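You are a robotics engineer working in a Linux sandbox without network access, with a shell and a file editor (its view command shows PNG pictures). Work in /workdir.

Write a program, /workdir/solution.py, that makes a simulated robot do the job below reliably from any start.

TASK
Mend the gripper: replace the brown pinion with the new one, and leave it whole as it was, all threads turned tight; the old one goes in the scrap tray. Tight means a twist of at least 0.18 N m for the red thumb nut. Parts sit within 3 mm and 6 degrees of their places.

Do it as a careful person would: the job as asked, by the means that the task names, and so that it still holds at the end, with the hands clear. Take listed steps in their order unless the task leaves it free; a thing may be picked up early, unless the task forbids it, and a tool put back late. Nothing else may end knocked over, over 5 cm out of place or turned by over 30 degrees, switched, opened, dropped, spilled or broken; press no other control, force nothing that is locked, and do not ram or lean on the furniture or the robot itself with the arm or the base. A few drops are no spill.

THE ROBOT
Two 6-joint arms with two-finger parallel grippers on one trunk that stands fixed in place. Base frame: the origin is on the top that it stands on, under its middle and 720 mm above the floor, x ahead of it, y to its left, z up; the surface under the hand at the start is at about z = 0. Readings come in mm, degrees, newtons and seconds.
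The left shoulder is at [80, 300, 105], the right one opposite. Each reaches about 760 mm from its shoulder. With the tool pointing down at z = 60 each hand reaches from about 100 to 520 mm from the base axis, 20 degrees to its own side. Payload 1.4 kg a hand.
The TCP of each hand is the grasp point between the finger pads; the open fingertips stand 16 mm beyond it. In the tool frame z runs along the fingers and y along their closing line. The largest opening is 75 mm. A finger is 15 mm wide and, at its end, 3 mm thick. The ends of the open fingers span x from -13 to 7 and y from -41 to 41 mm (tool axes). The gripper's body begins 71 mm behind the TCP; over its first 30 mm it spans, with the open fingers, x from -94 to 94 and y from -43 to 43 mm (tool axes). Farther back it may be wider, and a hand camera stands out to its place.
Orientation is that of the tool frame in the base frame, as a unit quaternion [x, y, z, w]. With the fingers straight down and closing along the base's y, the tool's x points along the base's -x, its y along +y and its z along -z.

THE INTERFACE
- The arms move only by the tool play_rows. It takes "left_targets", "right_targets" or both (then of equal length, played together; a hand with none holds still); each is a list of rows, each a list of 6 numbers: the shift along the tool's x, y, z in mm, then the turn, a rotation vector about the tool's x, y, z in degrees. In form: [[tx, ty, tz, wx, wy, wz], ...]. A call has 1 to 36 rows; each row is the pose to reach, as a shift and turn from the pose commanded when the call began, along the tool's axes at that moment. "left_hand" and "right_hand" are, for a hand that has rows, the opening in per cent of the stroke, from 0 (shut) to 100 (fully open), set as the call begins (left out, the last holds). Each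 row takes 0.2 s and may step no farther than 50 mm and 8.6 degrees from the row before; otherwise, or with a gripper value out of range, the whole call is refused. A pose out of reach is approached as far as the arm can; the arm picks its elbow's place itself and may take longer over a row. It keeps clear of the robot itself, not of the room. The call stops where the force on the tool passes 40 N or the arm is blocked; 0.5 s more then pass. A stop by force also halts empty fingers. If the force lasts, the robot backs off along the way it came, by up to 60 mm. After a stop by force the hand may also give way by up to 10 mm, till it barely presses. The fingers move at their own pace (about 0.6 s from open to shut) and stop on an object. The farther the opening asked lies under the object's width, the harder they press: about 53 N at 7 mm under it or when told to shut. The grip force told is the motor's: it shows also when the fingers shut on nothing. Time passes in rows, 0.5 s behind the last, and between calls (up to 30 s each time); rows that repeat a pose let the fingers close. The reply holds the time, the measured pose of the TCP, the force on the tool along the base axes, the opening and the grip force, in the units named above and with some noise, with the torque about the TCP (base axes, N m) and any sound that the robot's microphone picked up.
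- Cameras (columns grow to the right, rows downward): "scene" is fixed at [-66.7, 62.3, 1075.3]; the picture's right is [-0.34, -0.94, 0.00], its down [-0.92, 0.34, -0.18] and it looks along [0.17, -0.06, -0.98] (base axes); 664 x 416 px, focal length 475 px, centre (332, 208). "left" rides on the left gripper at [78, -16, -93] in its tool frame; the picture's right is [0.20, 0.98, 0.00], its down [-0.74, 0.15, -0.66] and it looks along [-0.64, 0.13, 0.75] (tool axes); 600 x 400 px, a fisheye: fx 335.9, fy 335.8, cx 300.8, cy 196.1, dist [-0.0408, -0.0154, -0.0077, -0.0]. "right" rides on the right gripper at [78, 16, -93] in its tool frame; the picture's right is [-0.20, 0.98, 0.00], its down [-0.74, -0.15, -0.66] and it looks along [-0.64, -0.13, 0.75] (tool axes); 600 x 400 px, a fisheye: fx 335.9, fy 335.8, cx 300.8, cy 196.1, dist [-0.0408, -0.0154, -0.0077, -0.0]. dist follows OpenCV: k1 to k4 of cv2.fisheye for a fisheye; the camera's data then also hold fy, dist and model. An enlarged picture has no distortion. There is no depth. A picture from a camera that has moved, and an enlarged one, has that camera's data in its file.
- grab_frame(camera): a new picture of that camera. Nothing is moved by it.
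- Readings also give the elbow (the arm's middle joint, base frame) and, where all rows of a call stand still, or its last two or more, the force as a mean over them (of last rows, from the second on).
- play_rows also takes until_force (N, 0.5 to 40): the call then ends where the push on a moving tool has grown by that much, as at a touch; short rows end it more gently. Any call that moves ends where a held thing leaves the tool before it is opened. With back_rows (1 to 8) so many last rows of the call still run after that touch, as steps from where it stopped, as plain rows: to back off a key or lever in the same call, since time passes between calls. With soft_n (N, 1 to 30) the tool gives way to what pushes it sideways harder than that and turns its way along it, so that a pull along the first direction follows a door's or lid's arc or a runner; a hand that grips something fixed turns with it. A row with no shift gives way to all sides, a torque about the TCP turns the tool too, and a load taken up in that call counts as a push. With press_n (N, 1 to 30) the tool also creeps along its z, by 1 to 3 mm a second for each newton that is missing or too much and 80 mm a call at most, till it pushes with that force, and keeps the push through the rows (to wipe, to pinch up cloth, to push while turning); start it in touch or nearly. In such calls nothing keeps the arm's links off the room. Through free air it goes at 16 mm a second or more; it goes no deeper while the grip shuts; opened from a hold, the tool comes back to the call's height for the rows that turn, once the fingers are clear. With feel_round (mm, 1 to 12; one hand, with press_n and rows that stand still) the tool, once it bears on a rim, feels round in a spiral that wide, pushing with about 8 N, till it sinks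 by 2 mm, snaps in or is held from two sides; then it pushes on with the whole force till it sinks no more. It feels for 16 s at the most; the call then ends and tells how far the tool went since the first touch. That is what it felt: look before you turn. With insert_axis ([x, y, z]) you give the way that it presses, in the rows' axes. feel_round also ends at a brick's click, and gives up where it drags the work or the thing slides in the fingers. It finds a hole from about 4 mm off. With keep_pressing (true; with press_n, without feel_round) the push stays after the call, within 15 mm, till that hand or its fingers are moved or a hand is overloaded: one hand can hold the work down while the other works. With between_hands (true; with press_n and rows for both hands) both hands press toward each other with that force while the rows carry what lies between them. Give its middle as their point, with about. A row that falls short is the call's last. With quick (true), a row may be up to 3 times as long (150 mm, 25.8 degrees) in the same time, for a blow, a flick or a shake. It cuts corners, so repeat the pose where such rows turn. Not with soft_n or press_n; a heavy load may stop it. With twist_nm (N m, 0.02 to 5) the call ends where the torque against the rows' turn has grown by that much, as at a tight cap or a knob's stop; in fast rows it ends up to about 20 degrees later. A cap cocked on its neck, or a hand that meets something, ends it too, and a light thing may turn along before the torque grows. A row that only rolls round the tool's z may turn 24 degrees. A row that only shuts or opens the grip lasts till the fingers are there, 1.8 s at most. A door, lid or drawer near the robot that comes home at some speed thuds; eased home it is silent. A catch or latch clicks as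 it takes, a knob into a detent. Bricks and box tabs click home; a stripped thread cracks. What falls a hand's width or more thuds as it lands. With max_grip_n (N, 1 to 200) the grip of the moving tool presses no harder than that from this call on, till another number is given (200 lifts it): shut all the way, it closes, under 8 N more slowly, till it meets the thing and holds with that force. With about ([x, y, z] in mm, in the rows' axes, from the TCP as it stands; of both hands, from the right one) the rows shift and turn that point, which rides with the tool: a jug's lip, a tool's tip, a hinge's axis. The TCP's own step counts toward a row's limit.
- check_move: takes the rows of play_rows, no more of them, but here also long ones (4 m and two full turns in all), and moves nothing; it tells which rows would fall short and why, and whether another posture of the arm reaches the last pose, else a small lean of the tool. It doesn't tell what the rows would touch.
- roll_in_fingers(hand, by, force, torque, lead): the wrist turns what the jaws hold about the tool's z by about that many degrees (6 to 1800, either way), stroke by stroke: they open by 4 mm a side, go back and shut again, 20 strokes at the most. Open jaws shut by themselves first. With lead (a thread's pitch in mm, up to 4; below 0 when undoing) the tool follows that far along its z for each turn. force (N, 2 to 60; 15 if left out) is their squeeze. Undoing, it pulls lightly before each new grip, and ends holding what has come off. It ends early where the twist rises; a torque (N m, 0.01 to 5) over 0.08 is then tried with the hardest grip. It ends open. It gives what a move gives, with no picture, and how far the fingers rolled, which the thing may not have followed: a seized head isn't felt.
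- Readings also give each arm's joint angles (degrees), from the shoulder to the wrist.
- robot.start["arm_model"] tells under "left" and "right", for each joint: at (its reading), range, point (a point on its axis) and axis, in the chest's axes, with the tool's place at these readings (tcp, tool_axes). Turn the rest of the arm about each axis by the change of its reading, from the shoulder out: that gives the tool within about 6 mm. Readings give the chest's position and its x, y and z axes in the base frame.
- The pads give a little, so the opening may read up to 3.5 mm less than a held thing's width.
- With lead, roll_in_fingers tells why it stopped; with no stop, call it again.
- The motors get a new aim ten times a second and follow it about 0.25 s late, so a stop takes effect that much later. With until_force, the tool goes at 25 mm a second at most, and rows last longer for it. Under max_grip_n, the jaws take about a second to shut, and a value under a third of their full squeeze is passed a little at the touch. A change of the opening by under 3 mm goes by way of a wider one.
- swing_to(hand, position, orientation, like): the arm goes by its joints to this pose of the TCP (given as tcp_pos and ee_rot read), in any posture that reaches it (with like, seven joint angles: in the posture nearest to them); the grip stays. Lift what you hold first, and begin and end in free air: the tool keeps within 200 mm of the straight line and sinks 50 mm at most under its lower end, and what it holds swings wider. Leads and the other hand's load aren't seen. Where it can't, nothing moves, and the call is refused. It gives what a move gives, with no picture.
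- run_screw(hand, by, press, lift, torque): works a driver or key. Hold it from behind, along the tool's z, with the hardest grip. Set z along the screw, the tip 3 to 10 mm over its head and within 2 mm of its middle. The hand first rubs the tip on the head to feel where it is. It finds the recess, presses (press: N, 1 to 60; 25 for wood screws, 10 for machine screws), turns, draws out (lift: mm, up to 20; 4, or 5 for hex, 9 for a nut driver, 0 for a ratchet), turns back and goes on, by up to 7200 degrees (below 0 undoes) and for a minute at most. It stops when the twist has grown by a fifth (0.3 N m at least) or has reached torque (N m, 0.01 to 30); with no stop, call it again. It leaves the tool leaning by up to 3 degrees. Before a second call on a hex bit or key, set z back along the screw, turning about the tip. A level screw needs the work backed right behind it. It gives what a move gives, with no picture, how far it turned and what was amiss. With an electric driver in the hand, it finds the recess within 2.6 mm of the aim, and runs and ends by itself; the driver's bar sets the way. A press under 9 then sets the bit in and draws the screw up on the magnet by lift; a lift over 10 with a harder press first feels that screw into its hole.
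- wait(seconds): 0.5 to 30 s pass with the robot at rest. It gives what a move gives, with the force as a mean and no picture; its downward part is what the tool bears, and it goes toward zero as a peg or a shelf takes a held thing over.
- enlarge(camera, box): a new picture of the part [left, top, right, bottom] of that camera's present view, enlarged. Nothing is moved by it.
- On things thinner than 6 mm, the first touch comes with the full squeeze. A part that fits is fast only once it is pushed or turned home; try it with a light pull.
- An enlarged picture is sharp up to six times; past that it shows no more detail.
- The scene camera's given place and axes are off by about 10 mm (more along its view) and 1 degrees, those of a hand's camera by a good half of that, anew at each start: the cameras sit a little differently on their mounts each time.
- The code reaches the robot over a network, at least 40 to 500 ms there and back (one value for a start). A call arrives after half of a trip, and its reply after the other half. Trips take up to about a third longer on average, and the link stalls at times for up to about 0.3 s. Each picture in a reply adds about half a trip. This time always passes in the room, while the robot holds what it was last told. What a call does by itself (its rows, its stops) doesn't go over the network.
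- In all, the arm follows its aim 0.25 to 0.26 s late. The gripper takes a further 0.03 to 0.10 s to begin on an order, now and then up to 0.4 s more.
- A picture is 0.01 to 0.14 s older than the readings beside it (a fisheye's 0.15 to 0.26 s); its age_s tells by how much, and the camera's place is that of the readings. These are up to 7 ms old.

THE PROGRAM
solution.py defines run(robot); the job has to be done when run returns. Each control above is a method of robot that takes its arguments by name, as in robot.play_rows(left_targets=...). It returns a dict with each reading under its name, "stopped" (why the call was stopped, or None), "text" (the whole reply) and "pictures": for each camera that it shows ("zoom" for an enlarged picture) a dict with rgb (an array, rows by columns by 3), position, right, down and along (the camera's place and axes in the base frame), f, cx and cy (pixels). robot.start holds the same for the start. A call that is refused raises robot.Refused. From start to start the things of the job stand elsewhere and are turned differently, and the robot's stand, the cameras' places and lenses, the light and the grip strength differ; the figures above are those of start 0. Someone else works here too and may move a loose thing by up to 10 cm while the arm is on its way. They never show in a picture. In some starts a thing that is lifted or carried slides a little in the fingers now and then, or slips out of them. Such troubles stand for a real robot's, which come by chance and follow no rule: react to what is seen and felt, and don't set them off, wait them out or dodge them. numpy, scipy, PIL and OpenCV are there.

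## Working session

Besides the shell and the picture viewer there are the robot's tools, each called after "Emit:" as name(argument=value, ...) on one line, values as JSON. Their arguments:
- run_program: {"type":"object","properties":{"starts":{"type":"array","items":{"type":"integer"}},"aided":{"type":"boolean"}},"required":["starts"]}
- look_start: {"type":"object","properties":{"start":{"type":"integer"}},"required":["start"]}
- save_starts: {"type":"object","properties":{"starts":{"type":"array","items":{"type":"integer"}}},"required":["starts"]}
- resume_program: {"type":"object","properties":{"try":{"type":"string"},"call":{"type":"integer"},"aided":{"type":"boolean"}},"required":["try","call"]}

Start 0 reads:
time: 0.0
left_tcp_pos: [395.2, 295.3, 128.5]
left_ee_rot: [-0.002, 1.0, -0.003, -0.013]
left_force: [-0.1, -0.5, 0.4]
left_ft_torque: [-0.01, 0.0, 0.01]
left_gripper_width: 75.0
left_gripper_force: 0.1
left_joint angles: [0.5, 25.7, 0.0, 72.5, 83.3, 89.7, 0.7]
left_elbow: [195.0, 299.0, 342.7]
right_tcp_pos: [304.1, -295.5, 130.3]
right_ee_rot: [-0.001, 1.0, 0.003, -0.009]
right_force: [0.1, 0.6, -0.5]
right_ft_torque: [0.04, 0.02, 0.03]
right_gripper_width: 75.0
right_gripper_force: 0.1
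right_joint angles: [0.6, 4.3, 0.0, 99.1, 77.6, 89.6, 0.6]
right_elbow: [100.1, -300.0, 368.1]
chest position: [-0.1, -0.1, 105.0]
chest axes: [[1.0, 0.0, 0.0], [0.0, 1.0, 0.0], [0.0, 0.0, 1.0]]
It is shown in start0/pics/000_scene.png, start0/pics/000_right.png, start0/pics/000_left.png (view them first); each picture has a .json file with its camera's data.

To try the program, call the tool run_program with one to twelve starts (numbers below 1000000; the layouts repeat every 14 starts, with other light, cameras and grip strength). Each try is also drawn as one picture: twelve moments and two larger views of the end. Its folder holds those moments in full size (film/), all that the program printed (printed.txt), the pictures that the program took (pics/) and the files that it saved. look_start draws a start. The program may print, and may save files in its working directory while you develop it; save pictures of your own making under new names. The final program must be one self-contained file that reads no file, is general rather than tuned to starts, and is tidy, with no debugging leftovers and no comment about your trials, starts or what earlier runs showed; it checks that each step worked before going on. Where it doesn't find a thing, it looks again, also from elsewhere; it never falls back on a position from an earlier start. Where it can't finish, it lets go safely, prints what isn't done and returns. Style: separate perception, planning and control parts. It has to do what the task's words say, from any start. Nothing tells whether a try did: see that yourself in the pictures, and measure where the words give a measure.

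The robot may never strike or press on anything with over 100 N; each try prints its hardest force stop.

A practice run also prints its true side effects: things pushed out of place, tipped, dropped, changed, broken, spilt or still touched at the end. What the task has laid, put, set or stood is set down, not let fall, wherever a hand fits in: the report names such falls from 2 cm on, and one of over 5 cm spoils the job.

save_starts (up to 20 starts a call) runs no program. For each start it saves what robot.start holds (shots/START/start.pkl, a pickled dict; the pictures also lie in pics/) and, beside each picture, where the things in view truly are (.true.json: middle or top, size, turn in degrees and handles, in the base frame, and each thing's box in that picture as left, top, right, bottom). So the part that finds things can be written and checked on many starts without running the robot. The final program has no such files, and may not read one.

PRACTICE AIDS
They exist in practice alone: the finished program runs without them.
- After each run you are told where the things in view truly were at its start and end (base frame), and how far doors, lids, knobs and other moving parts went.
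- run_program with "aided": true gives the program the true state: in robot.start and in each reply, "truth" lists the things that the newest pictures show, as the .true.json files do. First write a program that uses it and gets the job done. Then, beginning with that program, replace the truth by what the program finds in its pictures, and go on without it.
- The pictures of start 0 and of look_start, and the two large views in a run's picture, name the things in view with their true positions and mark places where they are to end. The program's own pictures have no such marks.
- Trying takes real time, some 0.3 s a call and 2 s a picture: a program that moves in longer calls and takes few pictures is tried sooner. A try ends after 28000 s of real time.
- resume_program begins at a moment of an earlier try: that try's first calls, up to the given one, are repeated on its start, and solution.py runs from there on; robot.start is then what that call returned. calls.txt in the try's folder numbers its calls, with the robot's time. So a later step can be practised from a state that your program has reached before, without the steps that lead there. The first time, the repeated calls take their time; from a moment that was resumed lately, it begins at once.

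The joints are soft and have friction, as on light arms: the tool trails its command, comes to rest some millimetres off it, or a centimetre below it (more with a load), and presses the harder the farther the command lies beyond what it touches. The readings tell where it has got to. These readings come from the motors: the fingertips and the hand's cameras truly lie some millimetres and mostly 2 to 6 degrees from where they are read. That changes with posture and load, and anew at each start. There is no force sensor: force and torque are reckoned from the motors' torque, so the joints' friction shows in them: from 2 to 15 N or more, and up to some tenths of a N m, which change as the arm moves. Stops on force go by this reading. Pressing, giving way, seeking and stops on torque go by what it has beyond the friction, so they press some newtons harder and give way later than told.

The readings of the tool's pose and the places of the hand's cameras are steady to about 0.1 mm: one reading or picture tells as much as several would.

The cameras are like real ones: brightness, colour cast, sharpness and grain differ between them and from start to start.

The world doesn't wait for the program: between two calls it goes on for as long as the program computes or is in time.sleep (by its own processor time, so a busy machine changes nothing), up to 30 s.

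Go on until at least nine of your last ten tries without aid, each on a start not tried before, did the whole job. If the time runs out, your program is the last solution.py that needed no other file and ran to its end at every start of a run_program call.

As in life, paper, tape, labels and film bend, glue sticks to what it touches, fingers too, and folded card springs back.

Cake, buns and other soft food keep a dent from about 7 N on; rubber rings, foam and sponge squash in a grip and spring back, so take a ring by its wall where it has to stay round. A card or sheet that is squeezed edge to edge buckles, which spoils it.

```bash
cd /workdir; ls -laR . | head -50; cat start0/pics/*.json; nproc; free -g; python3 -V
```

```text
.:
total 16
drwxr-xr-x  4 agent agent 4096 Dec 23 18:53 .
drwxr-xr-x 22 root  root  4096 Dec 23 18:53 ..
drwxr-xr-x  2 agent agent 4096 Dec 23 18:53 pics
drwxr-xr-x  3 agent agent 4096 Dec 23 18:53 start0

./pics:
total 8
drwxr-xr-x 2 agent agent 4096 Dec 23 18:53 .
drwxr-xr-x 4 agent agent 4096 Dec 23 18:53 ..

./start0:
total 12
drwxr-xr-x 3 agent agent 4096 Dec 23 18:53 .
drwxr-xr-x 4 agent agent 4096 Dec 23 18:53 ..
drwxr-xr-x 2 agent agent 4096 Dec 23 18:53 pics

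./start0/pics:
total 1032
drwxr-xr-x 2 agent agent   4096 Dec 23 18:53 .
drwxr-xr-x 3 agent agent   4096 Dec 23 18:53 ..
-rw-r--r-- 1 agent agent    271 Jan  1  1970 000_left.json
-rw-r--r-- 1 agent agent 232965 Jan  1  1970 000_left.png
-rw-r--r-- 1 agent agent    271 Jan  1  1970 000_right.json
-rw-r--r-- 1 agent agent 351471 Jan  1  1970 000_right.png
-rw-r--r-- 1 agent agent    195 Jan  1  1970 000_scene.json
-rw-r--r-- 1 agent agent 447352 Jan  1  1970 000_scene.png
{"position": [320.5, 279.6, 223.9], "right": [-0.2074, 0.9783, 0.0021], "down": [0.7546, 0.1587, 0.6366], "along": [0.6224, 0.1337, -0.7711], "f": 335.9, "cx": 300.8, "cy": 196.1, "fy": 335.8, "dist": [-0.0408, -0.0154, -0.0077, -0.0], "model": "fisheye", "age_s": 0.186}{"position": [228.1, -280.3, 225.2], "right": [0.2004, 0.9797, 0.0062], "down": [0.75, -0.1575, 0.6425], "along": [0.6304, -0.1241, -0.7663], "f": 335.9, "cx": 300.8, "cy": 196.1, "fy": 335.8, "dist": [-0.0408, -0.0154, -0.0077, -0.0], "model": "fisheye", "age_s": 0.215}{"position": [-66.7, 62.3, 1075.3], "right": [-0.3442, -0.9389, 0.0], "down": [-0.9231, 0.3384, -0.1829], "along": [0.1717, -0.063, -0.9831], "f": 475.4, "cx": 332.0, "cy": 208.0, "age_s": 0.048}2
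               total        used        free      shared  buff/cache   available
Mem:               3           0           3           0           0           3
Swap:              0           0           0
Python 3.13.15
```

View /workdir/start0/pics/000_scene.png

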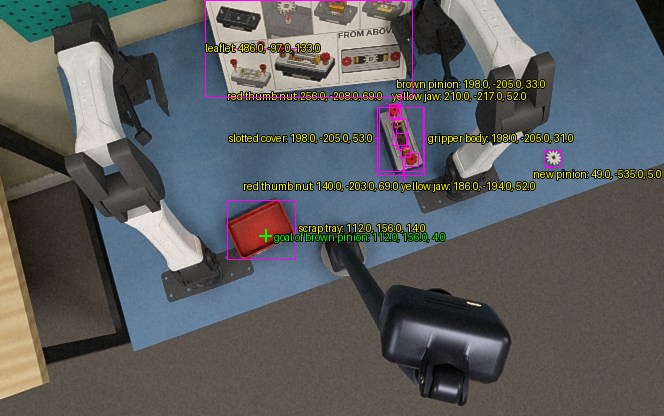

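View /workdir/start0/pics/000_right.png

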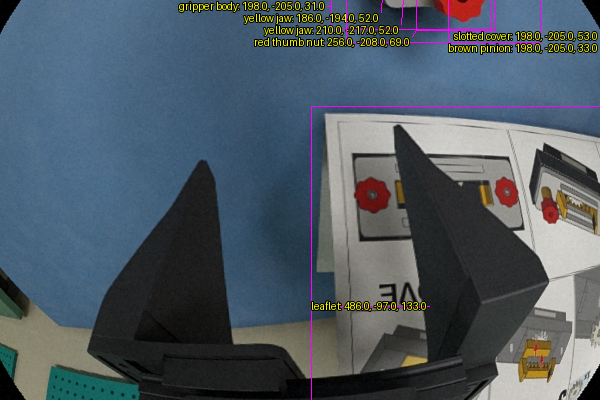

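View /workdir/start0/pics/000_left.png

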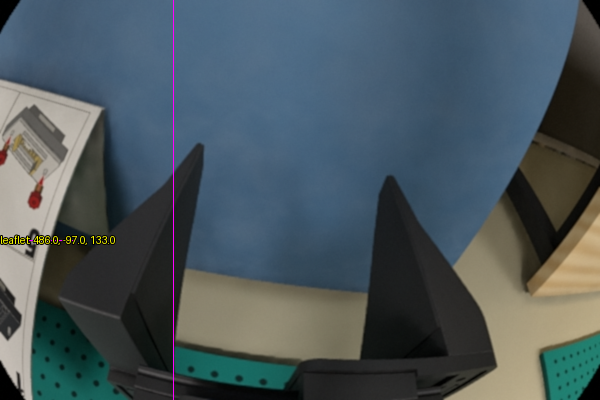

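Emit:
save_starts(starts=[0,1,2,3,4,5,6,7,8,9,10,11,12,13])

```text
shots/0: start.pkl, pics/000_scene.true.json, pics/000_right.true.json, pics/000_left.true.json
shots/1: start.pkl, pics/000_scene.true.json, pics/000_right.true.json, pics/000_left.true.json
shots/2: start.pkl, pics/000_scene.true.json, pics/000_right.true.json, pics/000_left.true.json
shots/3: start.pkl, pics/000_scene.true.json, pics/000_right.true.json, pics/000_left.true.json
shots/4: start.pkl, pics/000_scene.true.json, pics/000_right.true.json, pics/000_left.true.json
shots/5: start.pkl, pics/000_scene.true.json, pics/000_right.true.json, pics/000_left.true.json
shots/6: start.pkl, pics/000_scene.true.json, pics/000_right.true.json, pics/000_left.true.json
shots/7: start.pkl, pics/000_scene.true.json, pics/000_right.true.json, pics/000_left.true.json
shots/8: start.pkl, pics/000_scene.true.json, pics/000_right.true.json, pics/000_left.true.json
shots/9: start.pkl, pics/000_scene.true.json, pics/000_right.true.json, pics/000_left.true.json
shots/10: start.pkl, pics/000_scene.true.json, pics/000_right.true.json, pics/000_left.true.json
shots/11: start.pkl, pics/000_scene.true.json, pics/000_right.true.json, pics/000_left.true.json
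shots/12: start.pkl, pics/000_scene.true.json, pics/000_right.true.json, pics/000_left.true.json
shots/13: start.pkl, pics/000_scene.true.json, pics/000_right.true.json, pics/000_left.true.json
```

```bash
cd /workdir; ls shots/0/pics; cat shots/0/pics/000_scene.true.json; echo; python3 -c "
import pickle
s=pickle.load(open('shots/0/start.pkl','rb'))
for k,v in s.items():
    if k=='pictures':
        for c,p in v.items(): print(c,{a:(b.shape if a=='rgb' else b) for a,b in p.items()})
    else: print(k,repr(v))
"; pip list 2>/dev/null
```

```text
000_left.json
000_left.png
000_left.true.json
000_right.json
000_right.png
000_right.true.json
000_scene.json
000_scene.png
000_scene.true.json
{"time_s": 0.0, "things": [{"name": "gripper body", "centre": [198.0, -205.0, 31.0], "size": [140.0, 64.0, 61.0], "yaw": -2.0, "tilt": 0, "foot_top_z": [0.0, 61.0], "box": [377, 107, 424, 175]}, {"name": "new pinion", "centre": [49.0, -535.0, 5.0], "size": [35.0, 35.0, 10.0], "yaw": 100.0, "tilt": 0, "foot_top_z": [0.0, 10.0], "box": [544, 150, 561, 166]}, {"name": "yellow jaw", "centre": [186.0, -194.0, 52.0], "size": [55.0, 34.0, 48.0], "yaw": -2.0, "tilt": 0, "foot_top_z": [28.0, 76.0], "box": [401, 147, 410, 157]}, {"name": "yellow jaw", "centre": [210.0, -217.0, 52.0], "size": [55.0, 34.0, 48.0], "yaw": 178.0, "tilt": 0, "foot_top_z": [28.0, 76.0], "box": [392, 119, 407, 145]}, {"name": "slotted cover", "centre": [198.0, -205.0, 53.0], "size": [136.0, 58.0, 16.0], "yaw": -2.0, "tilt": 0, "foot_top_z": [45.0, 61.0], "box": [379, 107, 423, 171]}, {"name": "red thumb nut", "centre": [140.0, -203.0, 69.0], "size": [26.0, 26.0, 32.0], "yaw": -2.0, "tilt": 0, "foot_top_z": [53.0, 85.0], "box": [405, 153, 418, 166]}, {"name": "red thumb nut", "centre": [256.0, -208.0, 69.0], "size": [26.0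, 26.0, 32.0], "yaw": -2.0, "tilt": 0, "foot_top_z": [53.0, 85.0], "box": [389, 104, 401, 118]}, {"name": "brown pinion", "centre": [198.0, -205.0, 33.0], "size": [35.0, 35.0, 10.0], "yaw": -2.0, "tilt": 0, "foot_top_z": [28.0, 38.0], "box": [396, 133, 406, 149]}, {"name": "grip scrap", "top": [112.0, 156.0, 4.0], "size": [124.0, 84.0], "yaw": -83.0}, {"name": "leaflet", "centre": [486.0, -97.0, 133.0], "size": [420.0, 193.0, 265.0], "yaw": -103.0, "tilt": 0, "foot_top_z": [0.0, 265.0], "box": [205, 0, 412, 97]}, {"name": "scrap tray", "centre": [112.0, 156.0, 14.0], "size": [130.0, 90.0, 28.0], "yaw": -83.0, "tilt": 0, "foot_top_z": [0.0, 28.0], "box": [227, 200, 295, 259]}]}
stopped None
text 'time: 0.0\nleft_tcp_pos: [395.2, 295.3, 128.5]\nleft_ee_rot: [-0.002, 1.0, -0.003, -0.013]\nleft_force: [-0.1, -0.5, 0.4]\nleft_ft_torque: [-0.01, 0.0, 0.01]\nleft_gripper_width: 75.0\nleft_gripper_force: 0.1\nleft_joint angles: [0.5, 25.7, 0.0, 72.5, 83.3, 89.7, 0.7]\nleft_elbow: [195.0, 299.0, 342.7]\nright_tcp_pos: [304.1, -295.5, 130.3]\nright_ee_rot: [-0.001, 1.0, 0.003, -0.009]\nright_force: [0.1, 0.6, -0.5]\nright_ft_torque: [0.04, 0.02, 0.03]\nright_gripper_width: 75.0\nright_gripper_force: 0.1\nright_joint angles: [0.6, 4.3, 0.0, 99.1, 77.6, 89.6, 0.6]\nright_elbow: [100.1, -300.0, 368.1]\nchest position: [-0.1, -0.1, 105.0]\nchest axes: [[1.0, 0.0, 0.0], [0.0, 1.0, 0.0], [0.0, 0.0, 1.0]]'
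time 0.0
left_tcp_pos [395.2, 295.3, 128.5]
left_ee_rot [-0.002, 1.0, -0.003, -0.013]
left_force [-0.1, -0.5, 0.4]
left_ft_torque [-0.01, 0.0, 0.01]
left_gripper_width 75.0
left_gripper_force 0.1
left_joint angles [0.5, 25.7, 0.0, 72.5, 83.3, 89.7, 0.7]
left_elbow [195.0, 299.0, 342.7]
right_tcp_pos [304.1, -295.5, 130.3]
right_ee_rot [-0.001, 1.0, 0.003, -0.009]
right_force [0.1, 0.6, -0.5]
right_ft_torque [0.04, 0.02, 0.03]
right_gripper_width 75.0
right_gripper_force 0.1
right_joint angles [0.6, 4.3, 0.0, 99.1, 77.6, 89.6, 0.6]
right_elbow [100.1, -300.0, 368.1]
chest position [-0.1, -0.1, 105.0]
chest axes [[1.0, 0.0, 0.0], [0.0, 1.0, 0.0], [0.0, 0.0, 1.0]]
scene {'position': array([ -66.7,   62.3, 1075.3]), 'right': array([-0.3442, -0.9389,  0.    ]), 'down': array([-0.9231,  0.3384, -0.1829]), 'along': array([ 0.1717, -0.063 , -0.9831]), 'f': 475.4, 'cx': 332.0, 'cy': 208.0, 'age_s': 0.048, 'rgb': (416, 664, 3)}
right {'position': array([ 228.1, -280.3,  225.2]), 'right': array([0.2004, 0.9797, 0.0062]), 'down': array([ 0.75  , -0.1575,  0.6425]), 'along': array([ 0.6304, -0.1241, -0.7663]), 'f': 335.9, 'cx': 300.8, 'cy': 196.1, 'fy': 335.8, 'dist': array([-0.0408, -0.0154, -0.0077, -0.    ]), 'model': 'fisheye', 'age_s': 0.215, 'rgb': (400, 600, 3)}
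left {'position': array([320.5, 279.6, 223.9]), 'right': array([-0.2074,  0.9783,  0.0021]), 'down': array([0.7546, 0.1587, 0.6366]), 'along': array([ 0.6224,  0.1337, -0.7711]), 'f': 335.9, 'cx': 300.8, 'cy': 196.1, 'fy': 335.8, 'dist': array([-0.0408, -0.0154, -0.0077, -0.    ]), 'model': 'fisheye', 'age_s': 0.186, 'rgb': (400, 600, 3)}
arm_model {'left': {'at': [0.53, 25.71, 0.0, 72.49, 83.31, 89.69, 0.7], 'range': [[-148.0, 173.0], [-88.0, 118.0], [0.0, 0.0], [2.0, 175.0], [-88.0, 88.0], [2.0, 178.0], [-118.0, 118.0]], 'point': [[60.0, 300.0, -40.9], [80.0, 299.8, 0.0], [80.0, 299.8, 0.0], [194.5, 298.7, 237.9], [445.6, 296.4, 262.4], [483.1, 296.1, 187.3], [442.7, 296.3, 153.1]], 'axis': [[0.0, 0.0, -1.0], [0.0092, 1.0, 0.0], [0.0, 0.0, 0.0], [0.0092, 1.0, 0.0], [0.0092, 1.0, 0.0], [0.9996, -0.0092, -0.0262], [0.0263, 0.0052, 0.9996]], 'slides': [False, False, False, False, False, False, False], 'tcp': [395.3, 295.5, 23.3], 'tool_axes': [[-0.9997, -0.003, 0.0263], [-0.0031, 1.0, -0.0051], [-0.0263, -0.0052, -0.9996]]}, 'right': {'at': [0.64, 4.32, 0.0, 99.05, 77.59, 89.55, 0.58], 'range': [[-148.0, 173.0], [-88.0, 118.0], [0.0, 0.0], [2.0, 175.0], [-88.0, 88.0], [2.0, 178.0], [-118.0, 118.0]], 'point': [[60.0, -300.0, -40.9], [80.0, -299.8, 0.0], [80.0, -299.8, 0.0], [99.9, -299.5, 263.3], [352.1, -296.7, 265.0], [390.4, -296.3, 190.3], [350.3, -296.5, 155.7]], 'axis': [[0.0, 0.0, 1.0], [-0.0112, 0.9999, 0.0], [0.0, 0.0, 0.0], [-0.0112, 0.9999, 0.0], [-0.0112, 0.9999, 0.0], [-0.9998, -0.0112, 0.0168], [-0.0169, 0.0077, -0.9998]], 'slides': [False, False, False, False, False, False, False], 'tcp': [304.1, -295.5, 25.5], 'tool_axes': [[-0.9999, -0.001, 0.0169], [-0.0009, 1.0, 0.0077], [-0.0169, 0.0077, -0.9998]]}}
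```

```bash
cd /workdir; python3 -c "
import json,pickle
from PIL import Image
import numpy as np
for i in range(14):
    t=json.load(open(f'shots/{i}/pics/000_scene.true.json'))
    s=pickle.load(open(f'shots/{i}/start.pkl','rb'))
    print(i, s['left_tcp_pos'], s['right_tcp_pos'], s['pictures']['scene']['position'], s['pictures']['scene']['f'], s['chest position'])
    for th in t['things']:
        print('    ',th['name'],th.get('centre',th.get('top')),th['size'],th['yaw'])
ims=[Image.open(f'shots/{i}/pics/000_scene.png') for i in range(14)]
for k,grp in enumerate([ims[:6],ims[6:12],ims[12:]]):
    W=Image.new('RGB',(664*2,416*((len(grp)+1)//2)))
    for j,im in enumerate(grp): W.paste(im,(664*(j%2),416*(j//2)))
    W.save(f'/tmp/m{k}.png')
import scipy, cv2; print(scipy.__version__, cv2.__version__, np.__version__)
"
```

```text
0 [395.2, 295.3, 128.5] [304.1, -295.5, 130.3] [ -66.7   62.3 1075.3] 475.4 [-0.1, -0.1, 105.0]
     gripper body [198.0, -205.0, 31.0] [140.0, 64.0, 61.0] -2.0
     new pinion [49.0, -535.0, 5.0] [35.0, 35.0, 10.0] 100.0
     yellow jaw [186.0, -194.0, 52.0] [55.0, 34.0, 48.0] -2.0
     yellow jaw [210.0, -217.0, 52.0] [55.0, 34.0, 48.0] 178.0
     slotted cover [198.0, -205.0, 53.0] [136.0, 58.0, 16.0] -2.0
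     red thumb nut [140.0, -203.0, 69.0] [26.0, 26.0, 32.0] -2.0
     red thumb nut [256.0, -208.0, 69.0] [26.0, 26.0, 32.0] -2.0
     brown pinion [198.0, -205.0, 33.0] [35.0, 35.0, 10.0] -2.0
     grip scrap [112.0, 156.0, 4.0] [124.0, 84.0] -83.0
     leaflet [486.0, -97.0, 133.0] [420.0, 193.0, 265.0] -103.0
     scrap tray [112.0, 156.0, 14.0] [130.0, 90.0, 28.0] -83.0
1 [395.9, 295.2, 112.7] [396.7, -295.9, 119.5] [-42.7 871.1 376.9] 571.5 [-0.1, -0.2, 105.1]
     gripper body [301.0, 204.0, 31.0] [140.0, 64.0, 61.0] -161.0
     new pinion [205.0, 67.0, 5.0] [35.0, 35.0, 10.0] -46.0
     yellow jaw [316.0, 198.0, 52.0] [55.0, 34.0, 48.0] -161.0
     yellow jaw [285.0, 210.0, 52.0] [55.0, 34.0, 48.0] 19.0
     slotted cover [301.0, 204.0, 53.0] [136.0, 58.0, 16.0] -161.0
     red thumb nut [355.0, 224.0, 69.0] [26.0, 26.0, 32.0] -161.0
     red thumb nut [246.0, 185.0, 69.0] [26.0, 26.0, 32.0] -161.0
     brown pinion [301.0, 204.0, 33.0] [35.0, 35.0, 10.0] -161.0
     grip scrap [193.0, 362.0, 4.0] [124.0, 84.0] -91.0
     leaflet [523.0, 154.0, 133.0] [420.0, 193.0, 265.0] -91.0
     scrap tray [193.0, 362.0, 14.0] [130.0, 90.0, 28.0] -91.0
2 [397.8, 295.1, 118.3] [305.6, -295.8, 124.2] [ -223.5 -1029.4   409.7] 511.5 [0.0, 0.1, 104.9]
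     gripper body [71.0, -521.0, 31.0] [140.0, 64.0, 61.0] -91.0
     new pinion [-45.0, -566.0, 5.0] [35.0, 35.0, 10.0] -111.0
     yellow jaw [82.0, -508.0, 52.0] [55.0, 34.0, 48.0] -91.0
     yellow jaw [60.0, -533.0, 52.0] [55.0, 34.0, 48.0] 89.0
     slotted cover [71.0, -521.0, 53.0] [136.0, 58.0, 16.0] -91.0
     red thumb nut [71.0, -463.0, 69.0] [26.0, 26.0, 32.0] -91.0
     red thumb nut [70.0, -579.0, 69.0] [26.0, 26.0, 32.0] -91.0
     brown pinion [71.0, -521.0, 33.0] [35.0, 35.0, 10.0] -91.0
     grip scrap [233.0, -145.0, 4.0] [124.0, 84.0] -86.0
     leaflet [429.0, -351.0, 133.0] [420.0, 193.0, 265.0] -100.0
     scrap tray [233.0, -145.0, 14.0] [130.0, 90.0, 28.0] -86.0
3 [399.0, 295.3, 112.6] [398.0, -295.4, 119.1] [ -65.9 -862.2  516.6] 500.8 [0.1, -0.1, 105.1]
     gripper body [231.0, -352.0, 31.0] [140.0, 64.0, 61.0] -56.0
     new pinion [43.0, -434.0, 5.0] [35.0, 35.0, 10.0] -107.0
     yellow jaw [233.0, -336.0, 52.0] [55.0, 34.0, 48.0] -56.0
     yellow jaw [228.0, -369.0, 52.0] [55.0, 34.0, 48.0] 124.0
     slotted cover [231.0, -352.0, 53.0] [136.0, 58.0, 16.0] -56.0
     red thumb nut [198.0, -304.0, 69.0] [26.0, 26.0, 32.0] -56.0
     red thumb nut [263.0, -400.0, 69.0] [26.0, 26.0, 32.0] -56.0
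     brown pinion [231.0, -352.0, 33.0] [35.0, 35.0, 10.0] -56.0
     grip scrap [294.0, -127.0, 4.0] [124.0, 84.0] 102.0
     leaflet [535.0, -217.0, 133.0] [420.0, 193.0, 265.0] -89.0
     scrap tray [294.0, -127.0, 14.0] [130.0, 90.0, 28.0] 102.0
4 [398.8, 295.3, 117.1] [305.5, -295.8, 123.9] [-407.5 -906.4  360.1] 571.5 [-0.0, -0.1, 104.9]
     gripper body [217.0, -350.0, 31.0] [140.0, 64.0, 61.0] -118.0
     new pinion [235.0, -560.0, 5.0] [35.0, 35.0, 10.0] -5.0
     yellow jaw [233.0, -345.0, 52.0] [55.0, 34.0, 48.0] -118.0
     yellow jaw [202.0, -356.0, 52.0] [55.0, 34.0, 48.0] 62.0
     slotted cover [217.0, -350.0, 53.0] [136.0, 58.0, 16.0] -118.0
     red thumb nut [245.0, -299.0, 69.0] [26.0, 26.0, 32.0] -118.0
     red thumb nut [190.0, -401.0, 69.0] [26.0, 26.0, 32.0] -118.0
     brown pinion [217.0, -350.0, 33.0] [35.0, 35.0, 10.0] -118.0
     leaflet [451.0, -411.0, 133.0] [420.0, 193.0, 265.0] -80.0
     scrap tray [115.0, 76.0, 14.0] [130.0, 90.0, 28.0] -83.0
5 [396.2, 295.3, 121.9] [399.6, -295.3, 126.9] [-130.1  890.8  488.4] 571.5 [-0.2, -0.0, 105.0]
     gripper body [303.0, 194.0, 31.0] [140.0, 64.0, 61.0] -113.0
     new pinion [95.0, -166.0, 5.0] [35.0, 35.0, 10.0] -2.0
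     yellow jaw [318.0, 201.0, 52.0] [55.0, 34.0, 48.0] -113.0
     yellow jaw [288.0, 186.0, 52.0] [55.0, 34.0, 48.0] 67.0
     slotted cover [303.0, 194.0, 53.0] [136.0, 58.0, 16.0] -113.0
     red thumb nut [326.0, 247.0, 69.0] [26.0, 26.0, 32.0] -113.0
     red thumb nut [280.0, 140.0, 69.0] [26.0, 26.0, 32.0] -113.0
     brown pinion [303.0, 194.0, 33.0] [35.0, 35.0, 10.0] -113.0
     grip scrap [183.0, 433.0, 4.0] [124.0, 84.0] -102.0
     leaflet [519.0, 277.0, 133.0] [420.0, 193.0, 265.0] -90.0
     scrap tray [183.0, 433.0, 14.0] [130.0, 90.0, 28.0] -102.0
6 [398.3, 295.7, 114.4] [298.0, -243.4, 126.5] [-193.   680.3  537.8] 571.5 [0.1, 0.0, 105.0]
     gripper body [181.0, -101.0, 31.0] [140.0, 64.0, 61.0] -30.0
     new pinion [204.0, -294.0, 5.0] [35.0, 35.0, 10.0] 51.0
     yellow jaw [175.0, -85.0, 52.0] [55.0, 34.0, 48.0] -30.0
     yellow jaw [186.0, -116.0, 52.0] [55.0, 34.0, 48.0] 150.0
     slotted cover [181.0, -101.0, 53.0] [136.0, 58.0, 16.0] -30.0
     red thumb nut [130.0, -72.0, 69.0] [26.0, 26.0, 32.0] -30.0
     red thumb nut [231.0, -129.0, 69.0] [26.0, 26.0, 32.0] -30.0
     brown pinion [181.0, -101.0, 33.0] [35.0, 35.0, 10.0] -30.0
     leaflet [397.0, -228.0, 133.0] [420.0, 193.0, 265.0] -90.0
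     scrap tray [126.0, 154.0, 14.0] [130.0, 90.0, 28.0] -119.0
7 [389.9, 220.9, 147.3] [397.6, -295.3, 119.4] [-234.6 -662.4  368.5] 571.5 [-0.1, 0.0, 105.2]
     gripper body [246.0, 227.0, 31.0] [140.0, 64.0, 61.0] -60.0
     new pinion [128.0, -57.0, 5.0] [35.0, 35.0, 10.0] -136.0
     yellow jaw [249.0, 244.0, 52.0] [55.0, 34.0, 48.0] -60.0
     yellow jaw [243.0, 211.0, 52.0] [55.0, 34.0, 48.0] 120.0
     slotted cover [246.0, 227.0, 53.0] [136.0, 58.0, 16.0] -60.0
     red thumb nut [217.0, 278.0, 69.0] [26.0, 26.0, 32.0] -60.0
     red thumb nut [275.0, 177.0, 69.0] [26.0, 26.0, 32.0] -60.0
     brown pinion [246.0, 227.0, 33.0] [35.0, 35.0, 10.0] -60.0
     leaflet [472.0, 328.0, 133.0] [420.0, 193.0, 265.0] -81.0
     scrap tray [221.0, 532.0, 14.0] [130.0, 90.0, 28.0] -75.0
8 [397.0, 295.0, 117.7] [306.3, -295.3, 124.7] [-259.1  -89.1 1288.9] 571.5 [-0.1, -0.0, 105.1]
     gripper body [141.0, -106.0, 31.0] [140.0, 64.0, 61.0] -47.0
     new pinion [231.0, -220.0, 5.0] [35.0, 35.0, 10.0] 114.0
     yellow jaw [141.0, -89.0, 52.0] [55.0, 34.0, 48.0] -47.0
     yellow jaw [142.0, -123.0, 52.0] [55.0, 34.0, 48.0] 133.0
     slotted cover [141.0, -106.0, 53.0] [136.0, 58.0, 16.0] -47.0
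     red thumb nut [102.0, -64.0, 69.0] [26.0, 26.0, 32.0] -47.0
     red thumb nut [181.0, -148.0, 69.0] [26.0, 26.0, 32.0] -47.0
     brown pinion [141.0, -106.0, 33.0] [35.0, 35.0, 10.0] -47.0
     grip scrap [119.0, 94.0, 4.0] [124.0, 84.0] -108.0
     leaflet [482.0, -109.0, 133.0] [420.0, 193.0, 265.0] -104.0
     scrap tray [119.0, 94.0, 14.0] [130.0, 90.0, 28.0] -108.0
9 [398.0, 295.4, 119.9] [304.7, -296.2, 132.0] [ -250.5 -1331.3   459.9] 571.5 [0.0, 0.1, 105.1]
     gripper body [122.0, -476.0, 31.0] [140.0, 64.0, 61.0] -167.0
     new pinion [147.0, -311.0, 5.0] [35.0, 35.0, 10.0] 115.0
     yellow jaw [137.0, -484.0, 52.0] [55.0, 34.0, 48.0] -167.0
     yellow jaw [108.0, -468.0, 52.0] [55.0, 34.0, 48.0] 13.0
     slotted cover [122.0, -476.0, 53.0] [136.0, 58.0, 16.0] -167.0
     red thumb nut [179.0, -464.0, 69.0] [26.0, 26.0, 32.0] -167.0
     red thumb nut [66.0, -489.0, 69.0] [26.0, 26.0, 32.0] -167.0
     brown pinion [122.0, -476.0, 33.0] [35.0, 35.0, 10.0] -167.0
     leaflet [419.0, -292.0, 133.0] [420.0, 193.0, 265.0] -83.0
     scrap tray [69.0, -160.0, 14.0] [130.0, 90.0, 28.0] 150.0
10 [396.8, 295.7, 119.1] [305.6, -296.2, 125.0] [-729.  -718.   339.7] 571.5 [-0.1, 0.2, 105.0]
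     gripper body [109.0, -530.0, 31.0] [140.0, 64.0, 61.0] -35.0
     new pinion [26.0, -690.0, 5.0] [35.0, 35.0, 10.0] -105.0
     yellow jaw [105.0, -513.0, 52.0] [55.0, 34.0, 48.0] -35.0
     yellow jaw [113.0, -546.0, 52.0] [55.0, 34.0, 48.0] 145.0
     slotted cover [109.0, -530.0, 53.0] [136.0, 58.0, 16.0] -35.0
     red thumb nut [62.0, -496.0, 69.0] [26.0, 26.0, 32.0] -35.0
     red thumb nut [156.0, -563.0, 69.0] [26.0, 26.0, 32.0] -35.0
     grip scrap [282.0, -97.0, 4.0] [124.0, 84.0] -85.0
     leaflet [381.0, -438.0, 133.0] [420.0, 193.0, 265.0] -104.0
     scrap tray [282.0, -97.0, 14.0] [130.0, 90.0, 28.0] -85.0
11 [305.3, 295.4, 124.3] [398.7, -295.5, 126.2] [ -33.8 -546.7  784.2] 571.5 [0.1, 0.0, 105.1]
     gripper body [203.0, 215.0, 31.0] [140.0, 64.0, 61.0] -95.0
     new pinion [95.0, 134.0, 5.0] [35.0, 35.0, 10.0] -104.0
     yellow jaw [215.0, 227.0, 52.0] [55.0, 34.0, 48.0] -95.0
     yellow jaw [191.0, 204.0, 52.0] [55.0, 34.0, 48.0] 85.0
     slotted cover [203.0, 215.0, 53.0] [136.0, 58.0, 16.0] -95.0
     red thumb nut [207.0, 273.0, 69.0] [26.0, 26.0, 32.0] -95.0
     red thumb nut [198.0, 158.0, 69.0] [26.0, 26.0, 32.0] -95.0
     brown pinion [203.0, 215.0, 33.0] [35.0, 35.0, 10.0] -95.0
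     grip scrap [156.0, 456.0, 4.0] [124.0, 84.0] -113.0
     leaflet [430.0, 294.0, 133.0] [420.0, 193.0, 265.0] -69.0
     scrap tray [156.0, 456.0, 14.0] [130.0, 90.0, 28.0] -113.0
12 [304.8, 295.9, 126.4] [397.3, -295.5, 119.5] [-198.2  116.9 1047.1] 571.5 [0.0, 0.1, 105.0]
     gripper body [179.0, 201.0, 31.0] [140.0, 64.0, 61.0] -80.0
     new pinion [119.0, 66.0, 5.0] [35.0, 35.0, 10.0] 21.0
     yellow jaw [188.0, 216.0, 52.0] [55.0, 34.0, 48.0] -80.0
     yellow jaw [171.0, 187.0, 52.0] [55.0, 34.0, 48.0] 100.0
     slotted cover [179.0, 201.0, 53.0] [136.0, 58.0, 16.0] -80.0
     red thumb nut [169.0, 258.0, 69.0] [26.0, 26.0, 32.0] -80.0
     red thumb nut [190.0, 144.0, 69.0] [26.0, 26.0, 32.0] -80.0
     brown pinion [179.0, 201.0, 33.0] [35.0, 35.0, 10.0] -80.0
     grip scrap [238.0, 420.0, 4.0] [124.0, 84.0] -132.0
     scrap tray [238.0, 420.0, 14.0] [130.0, 90.0, 28.0] -132.0
     leaflet [487.0, 369.0, 133.0] [420.0, 193.0, 265.0] -104.0
13 [397.0, 295.2, 131.9] [397.3, -294.7, 119.0] [-948.  -892.5  774.4] 571.5 [-0.1, -0.0, 105.0]
     gripper body [271.0, 194.0, 31.0] [140.0, 64.0, 61.0] -69.0
     yellow jaw [277.0, 210.0, 52.0] [55.0, 34.0, 48.0] -69.0
     yellow jaw [265.0, 178.0, 52.0] [55.0, 34.0, 48.0] 111.0
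     slotted cover [271.0, 194.0, 53.0] [136.0, 58.0, 16.0] -69.0
     red thumb nut [250.0, 248.0, 69.0] [26.0, 26.0, 32.0] -69.0
     red thumb nut [292.0, 140.0, 69.0] [26.0, 26.0, 32.0] -69.0
     brown pinion [271.0, 194.0, 33.0] [35.0, 35.0, 10.0] -69.0
     grip scrap [287.0, 425.0, 4.0] [124.0, 84.0] -120.0
     leaflet [501.0, 312.0, 133.0] [420.0, 193.0, 265.0] -97.0
     scrap tray [287.0, 425.0, 14.0] [130.0, 90.0, 28.0] -120.0
1.16.1 4.12.0 2.3.5
```

View /tmp/m0.png

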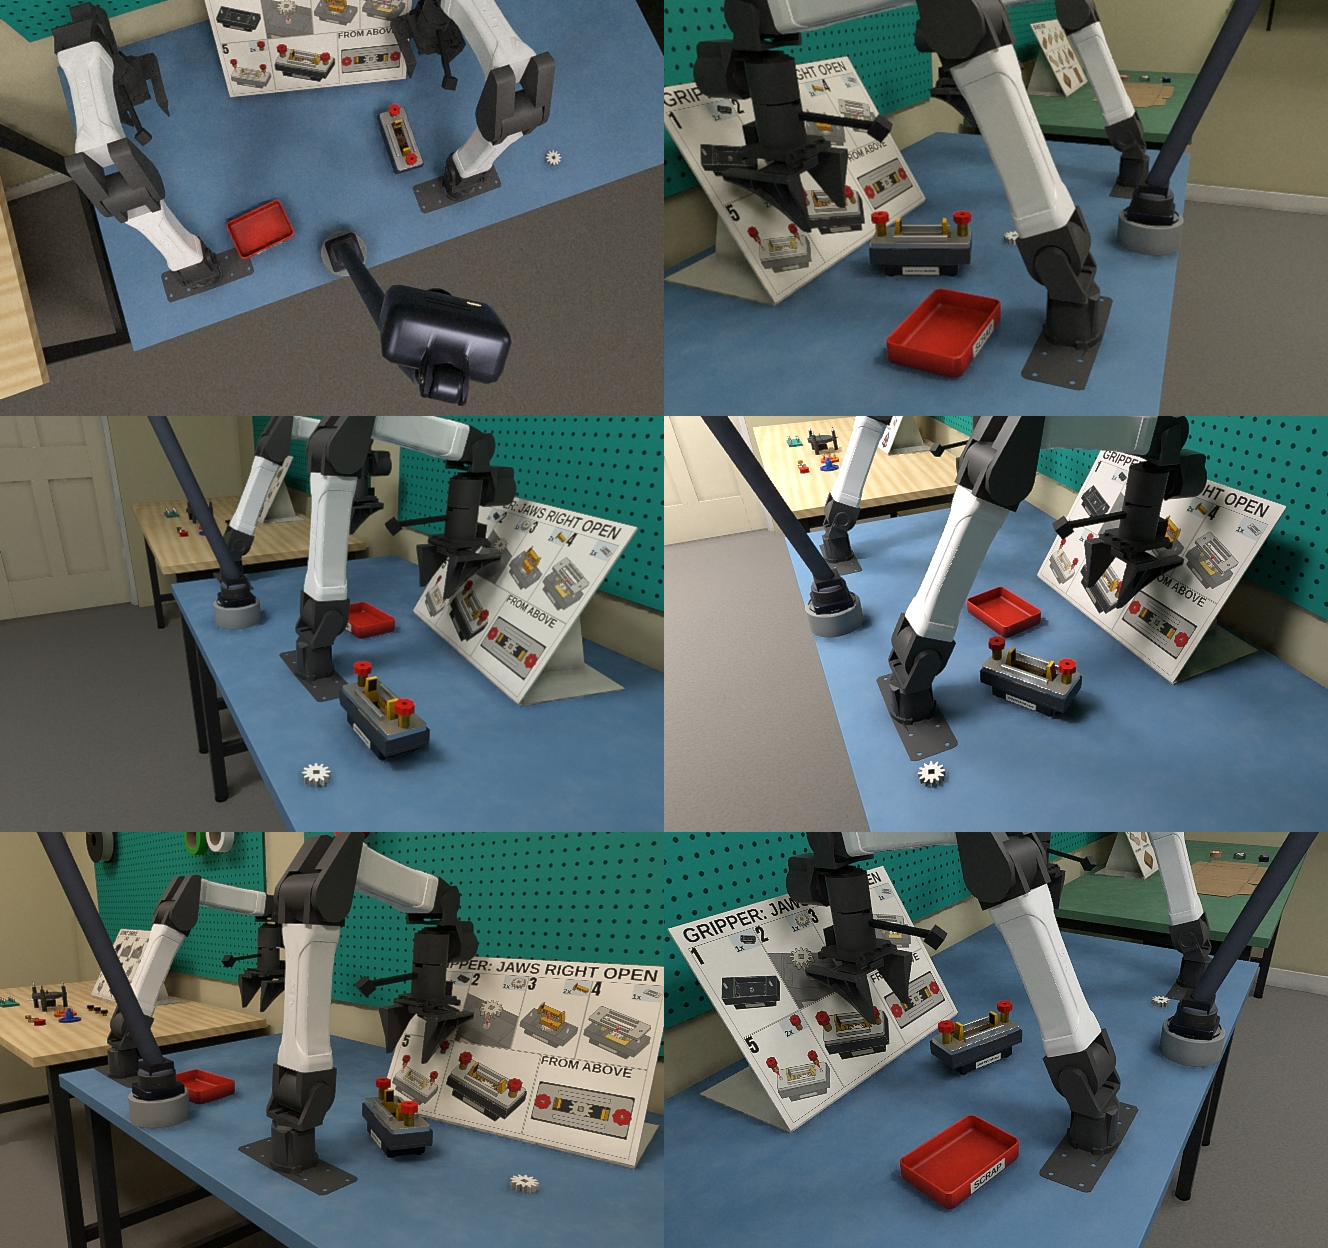

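View /tmp/m1.png

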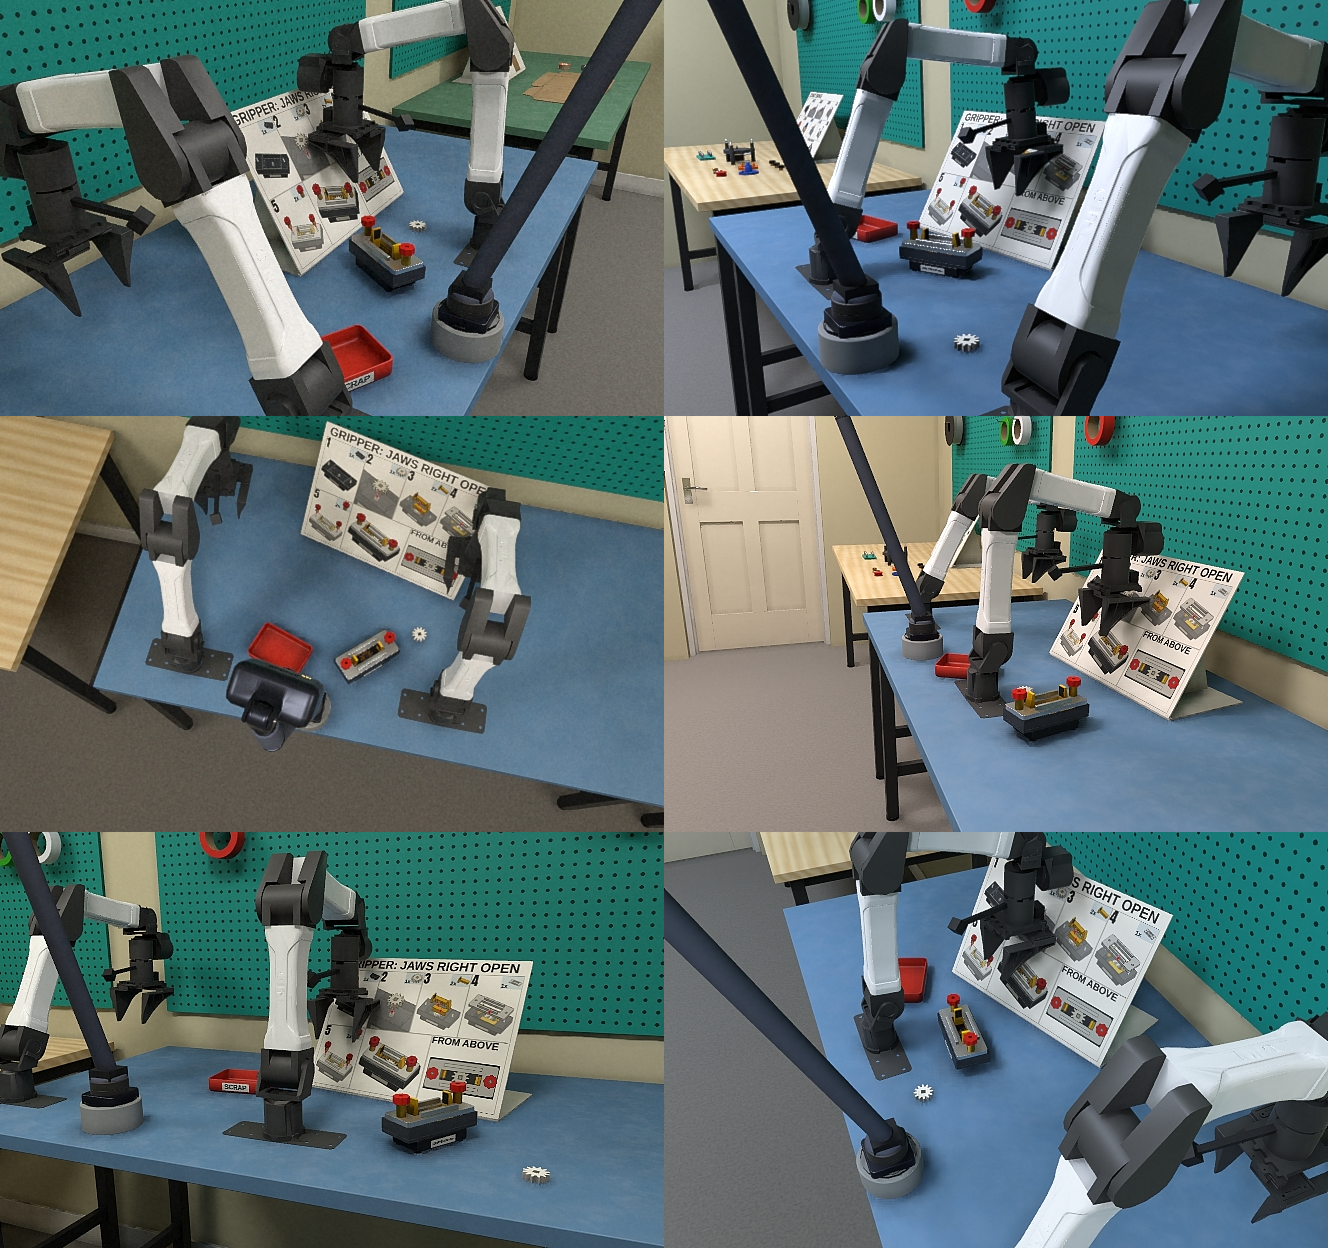

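```bash
cd /workdir; cat > solution.py <<'EOF'
import numpy as np
def run(robot):
    T = robot.start['truth']
    print(T)
    for box in ([390,120,664,340],[440,150,530,230],[505,150,595,230],[575,150,664,230],[385,225,470,305],[440,225,530,310],[520,225,660,320],[350,240,450,330],[495,330,555,370]):
        r = robot.enlarge(camera='scene', box=box)
        print(r['text'])
        p=r['pictures']['zoom']; print({k:(v.shape if k=='rgb' else v) for k,v in p.items()})
EOF
```

```text
(no output)
```

Emit:
run_program(starts=[4], aided=true)

```text
start 4: the program ran to its end; ended at 5 s after 9 calls; force stops 0; side effects: none; picture: runs/002_start4/film.png
truly, at the start (base frame, mm): gripper body middle [217.0, -350.0, 31.0], turned -118.0 degrees; new pinion middle [235.0, -560.0, 5.0], turned -5.0 degrees; yellow jaw middle [233.0, -345.0, 52.0], turned -118.0 degrees; yellow jaw middle [202.0, -356.0, 52.0], turned 62.0 degrees; slotted cover middle [217.0, -350.0, 53.0], turned -118.0 degrees; red thumb nut middle [245.0, -299.0, 69.0], turned -118.0 degrees; red thumb nut middle [190.0, -401.0, 69.0], turned -118.0 degrees; brown pinion middle [217.0, -350.0, 33.0], turned -118.0 degrees; leaflet middle [451.0, -411.0, 133.0], turned -80.0 degrees; scrap tray middle [115.0, 76.0, 14.0], turned -83.0 degrees
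truly, at the end (base frame, mm): gripper body middle [217.0, -350.0, 31.0], turned -118.0 degrees; new pinion middle [235.0, -560.0, 5.0], turned -5.0 degrees; yellow jaw middle [233.0, -345.0, 52.0], turned -118.0 degrees; yellow jaw middle [202.0, -356.0, 52.0], turned 62.0 degrees; slotted cover middle [217.0, -350.0, 53.0], turned -118.0 degrees; red thumb nut middle [245.0, -299.0, 69.0], turned -118.0 degrees; red thumb nut middle [190.0, -401.0, 69.0], turned -118.0 degrees; brown pinion middle [217.0, -350.0, 33.0], turned -118.0 degrees; leaflet middle [451.0, -411.0, 133.0], turned -80.0 degrees; scrap tray middle [115.0, 76.0, 14.0], turned -83.0 degrees
0.6, 'cx': 36.2, 'cy': 166.4, 'age_s': 0.129, 'rgb': (416, 664, 3)}
5.20 times; it has an f, cx and cy of its own
{'position': array([-407.5, -906.4,  360.1]), 'right': array([ 0.7475, -0.6642,  0.    ]), 'down': array([-0.157 , -0.1767, -0.9717]), 'along': array([ 0.6454,  0.7263, -0.2363]), 'f': 2971.7, 'cx': -463.6, 'cy': 301.6, 'age_s': 0.113, 'rgb': (416, 664, 3)}
5.20 times; it has an f, cx and cy of its own
{'position': array([-407.5, -906.4,  360.1]), 'right': array([ 0.7475, -0.6642,  0.    ]), 'down': array([-0.157 , -0.1767, -0.9717]), 'along': array([ 0.6454,  0.7263, -0.2363]), 'f': 2971.7, 'cx': -801.6, 'cy': 301.6, 'age_s': 0.13, 'rgb': (416, 664, 3)}
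5.20 times; it has an f, cx and cy of its own
{'position': array([-407.5, -906.4,  360.1]), 'right': array([ 0.7475, -0.6642,  0.    ]), 'down': array([-0.157 , -0.1767, -0.9717]), 'along': array([ 0.6454,  0.7263, -0.2363]), 'f': 2971.7, 'cx': -1062.4, 'cy': 301.6, 'age_s': 0.104, 'rgb': (416, 664, 3)}
5.20 times; it has an f, cx and cy of its own
{'position': array([-407.5, -906.4,  360.1]), 'right': array([ 0.7475, -0.6642,  0.    ]), 'down': array([-0.157 , -0.1767, -0.9717]), 'along': array([ 0.6454,  0.7263, -0.2363]), 'f': 2971.7, 'cx': -164.6, 'cy': -88.4, 'age_s': 0.131, 'rgb': (416, 664, 3)}
4.89 times; it has an f, cx and cy of its own
{'position': array([-407.5, -906.4,  360.1]), 'right': array([ 0.7475, -0.6642,  0.    ]), 'down': array([-0.157 , -0.1767, -0.9717]), 'along': array([ 0.6454,  0.7263, -0.2363]), 'f': 2796.9, 'cx': -416.8, 'cy': -83.2, 'age_s': 0.112, 'rgb': (416, 664, 3)}
4.38 times; it has an f, cx and cy of its own
{'position': array([-407.5, -906.4,  360.1]), 'right': array([ 0.7475, -0.6642,  0.    ]), 'down': array([-0.157 , -0.1767, -0.9717]), 'along': array([ 0.6454,  0.7263, -0.2363]), 'f': 2502.5, 'cx': -789.8, 'cy': -74.4, 'age_s': 0.106, 'rgb': (416, 664, 3)}
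4.62 times; it has an f, cx and cy of its own
{'position': array([-407.5, -906.4,  360.1]), 'right': array([ 0.7475, -0.6642,  0.    ]), 'down': array([-0.157 , -0.1767, -0.9717]), 'along': array([ 0.6454,  0.7263, -0.2363]), 'f': 2641.5, 'cx': 17.7, 'cy': -147.9, 'age_s': 0.1, 'rgb': (416, 664, 3)}
10.40 times; it has an f, cx and cy of its own
{'position': array([-407.5, -906.4,  360.1]), 'right': array([ 0.7475, -0.6642,  0.    ]), 'down': array([-0.157 , -0.1767, -0.9717]), 'along': array([ 0.6454,  0.7263, -0.2363]), 'f': 5943.3, 'cx': -1675.2, 'cy': -1268.8, 'age_s': 0.13, 'rgb': (416, 664, 3)}
```

```bash
cd /workdir; ls -R runs | head -50; cat runs/002_start4/calls.txt; cat > /workdir/mont.py <<'EOF'
import sys
from PIL import Image
def mont(files,out,cols=2,scale=1.0):
    ims=[Image.open(f).convert('RGB') for f in files]
    if scale!=1: ims=[im.resize((int(im.width*scale),int(im.height*scale)),Image.LANCZOS) for im in ims]
    w=max(i.width for i in ims);h=max(i.height for i in ims)
    W=Image.new('RGB',(w*cols,h*((len(ims)+cols-1)//cols)))
    for j,im in enumerate(ims): W.paste(im,(w*(j%cols),h*(j//cols)))
    W.save(out)
if __name__=='__main__':
    mont(sys.argv[4:],sys.argv[1],int(sys.argv[2]),float(sys.argv[3]))
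EOF
python3 mont.py /tmp/m.png 3 1 runs/002_start4/pics/*zoom*.png
```

```text
runs:
002_start4

runs/002_start4:
calls.txt
film
film.png
pics
printed.txt
solution.py

runs/002_start4/film:
00_0s.png
01_0s.png
02_0s.png
03_0s.png
04_0s.png
05_0s.png
06_5s.png
07_5s.png
08_5s.png
09_5s.png
10_5s.png
11_5s.png

runs/002_start4/pics:
000_left.json
000_left.png
000_right.json
000_right.png
000_scene.json
000_scene.png
001_zoom.json
001_zoom.png
002_zoom.json
002_zoom.png
003_zoom.json
003_zoom.png
004_zoom.json
004_zoom.png
005_zoom.json
005_zoom.png
006_zoom.json
006_zoom.png
007_zoom.json
007_zoom.png
008_zoom.json
008_zoom.png
009_zoom.json
009_zoom.png
1 0.2 s enlarge
2 0.8 s enlarge
3 1.3 s enlarge
4 1.9 s enlarge
5 2.4 s enlarge
6 3.0 s enlarge
7 3.6 s enlarge
8 4.1 s enlarge
9 4.7 s enlarge
```

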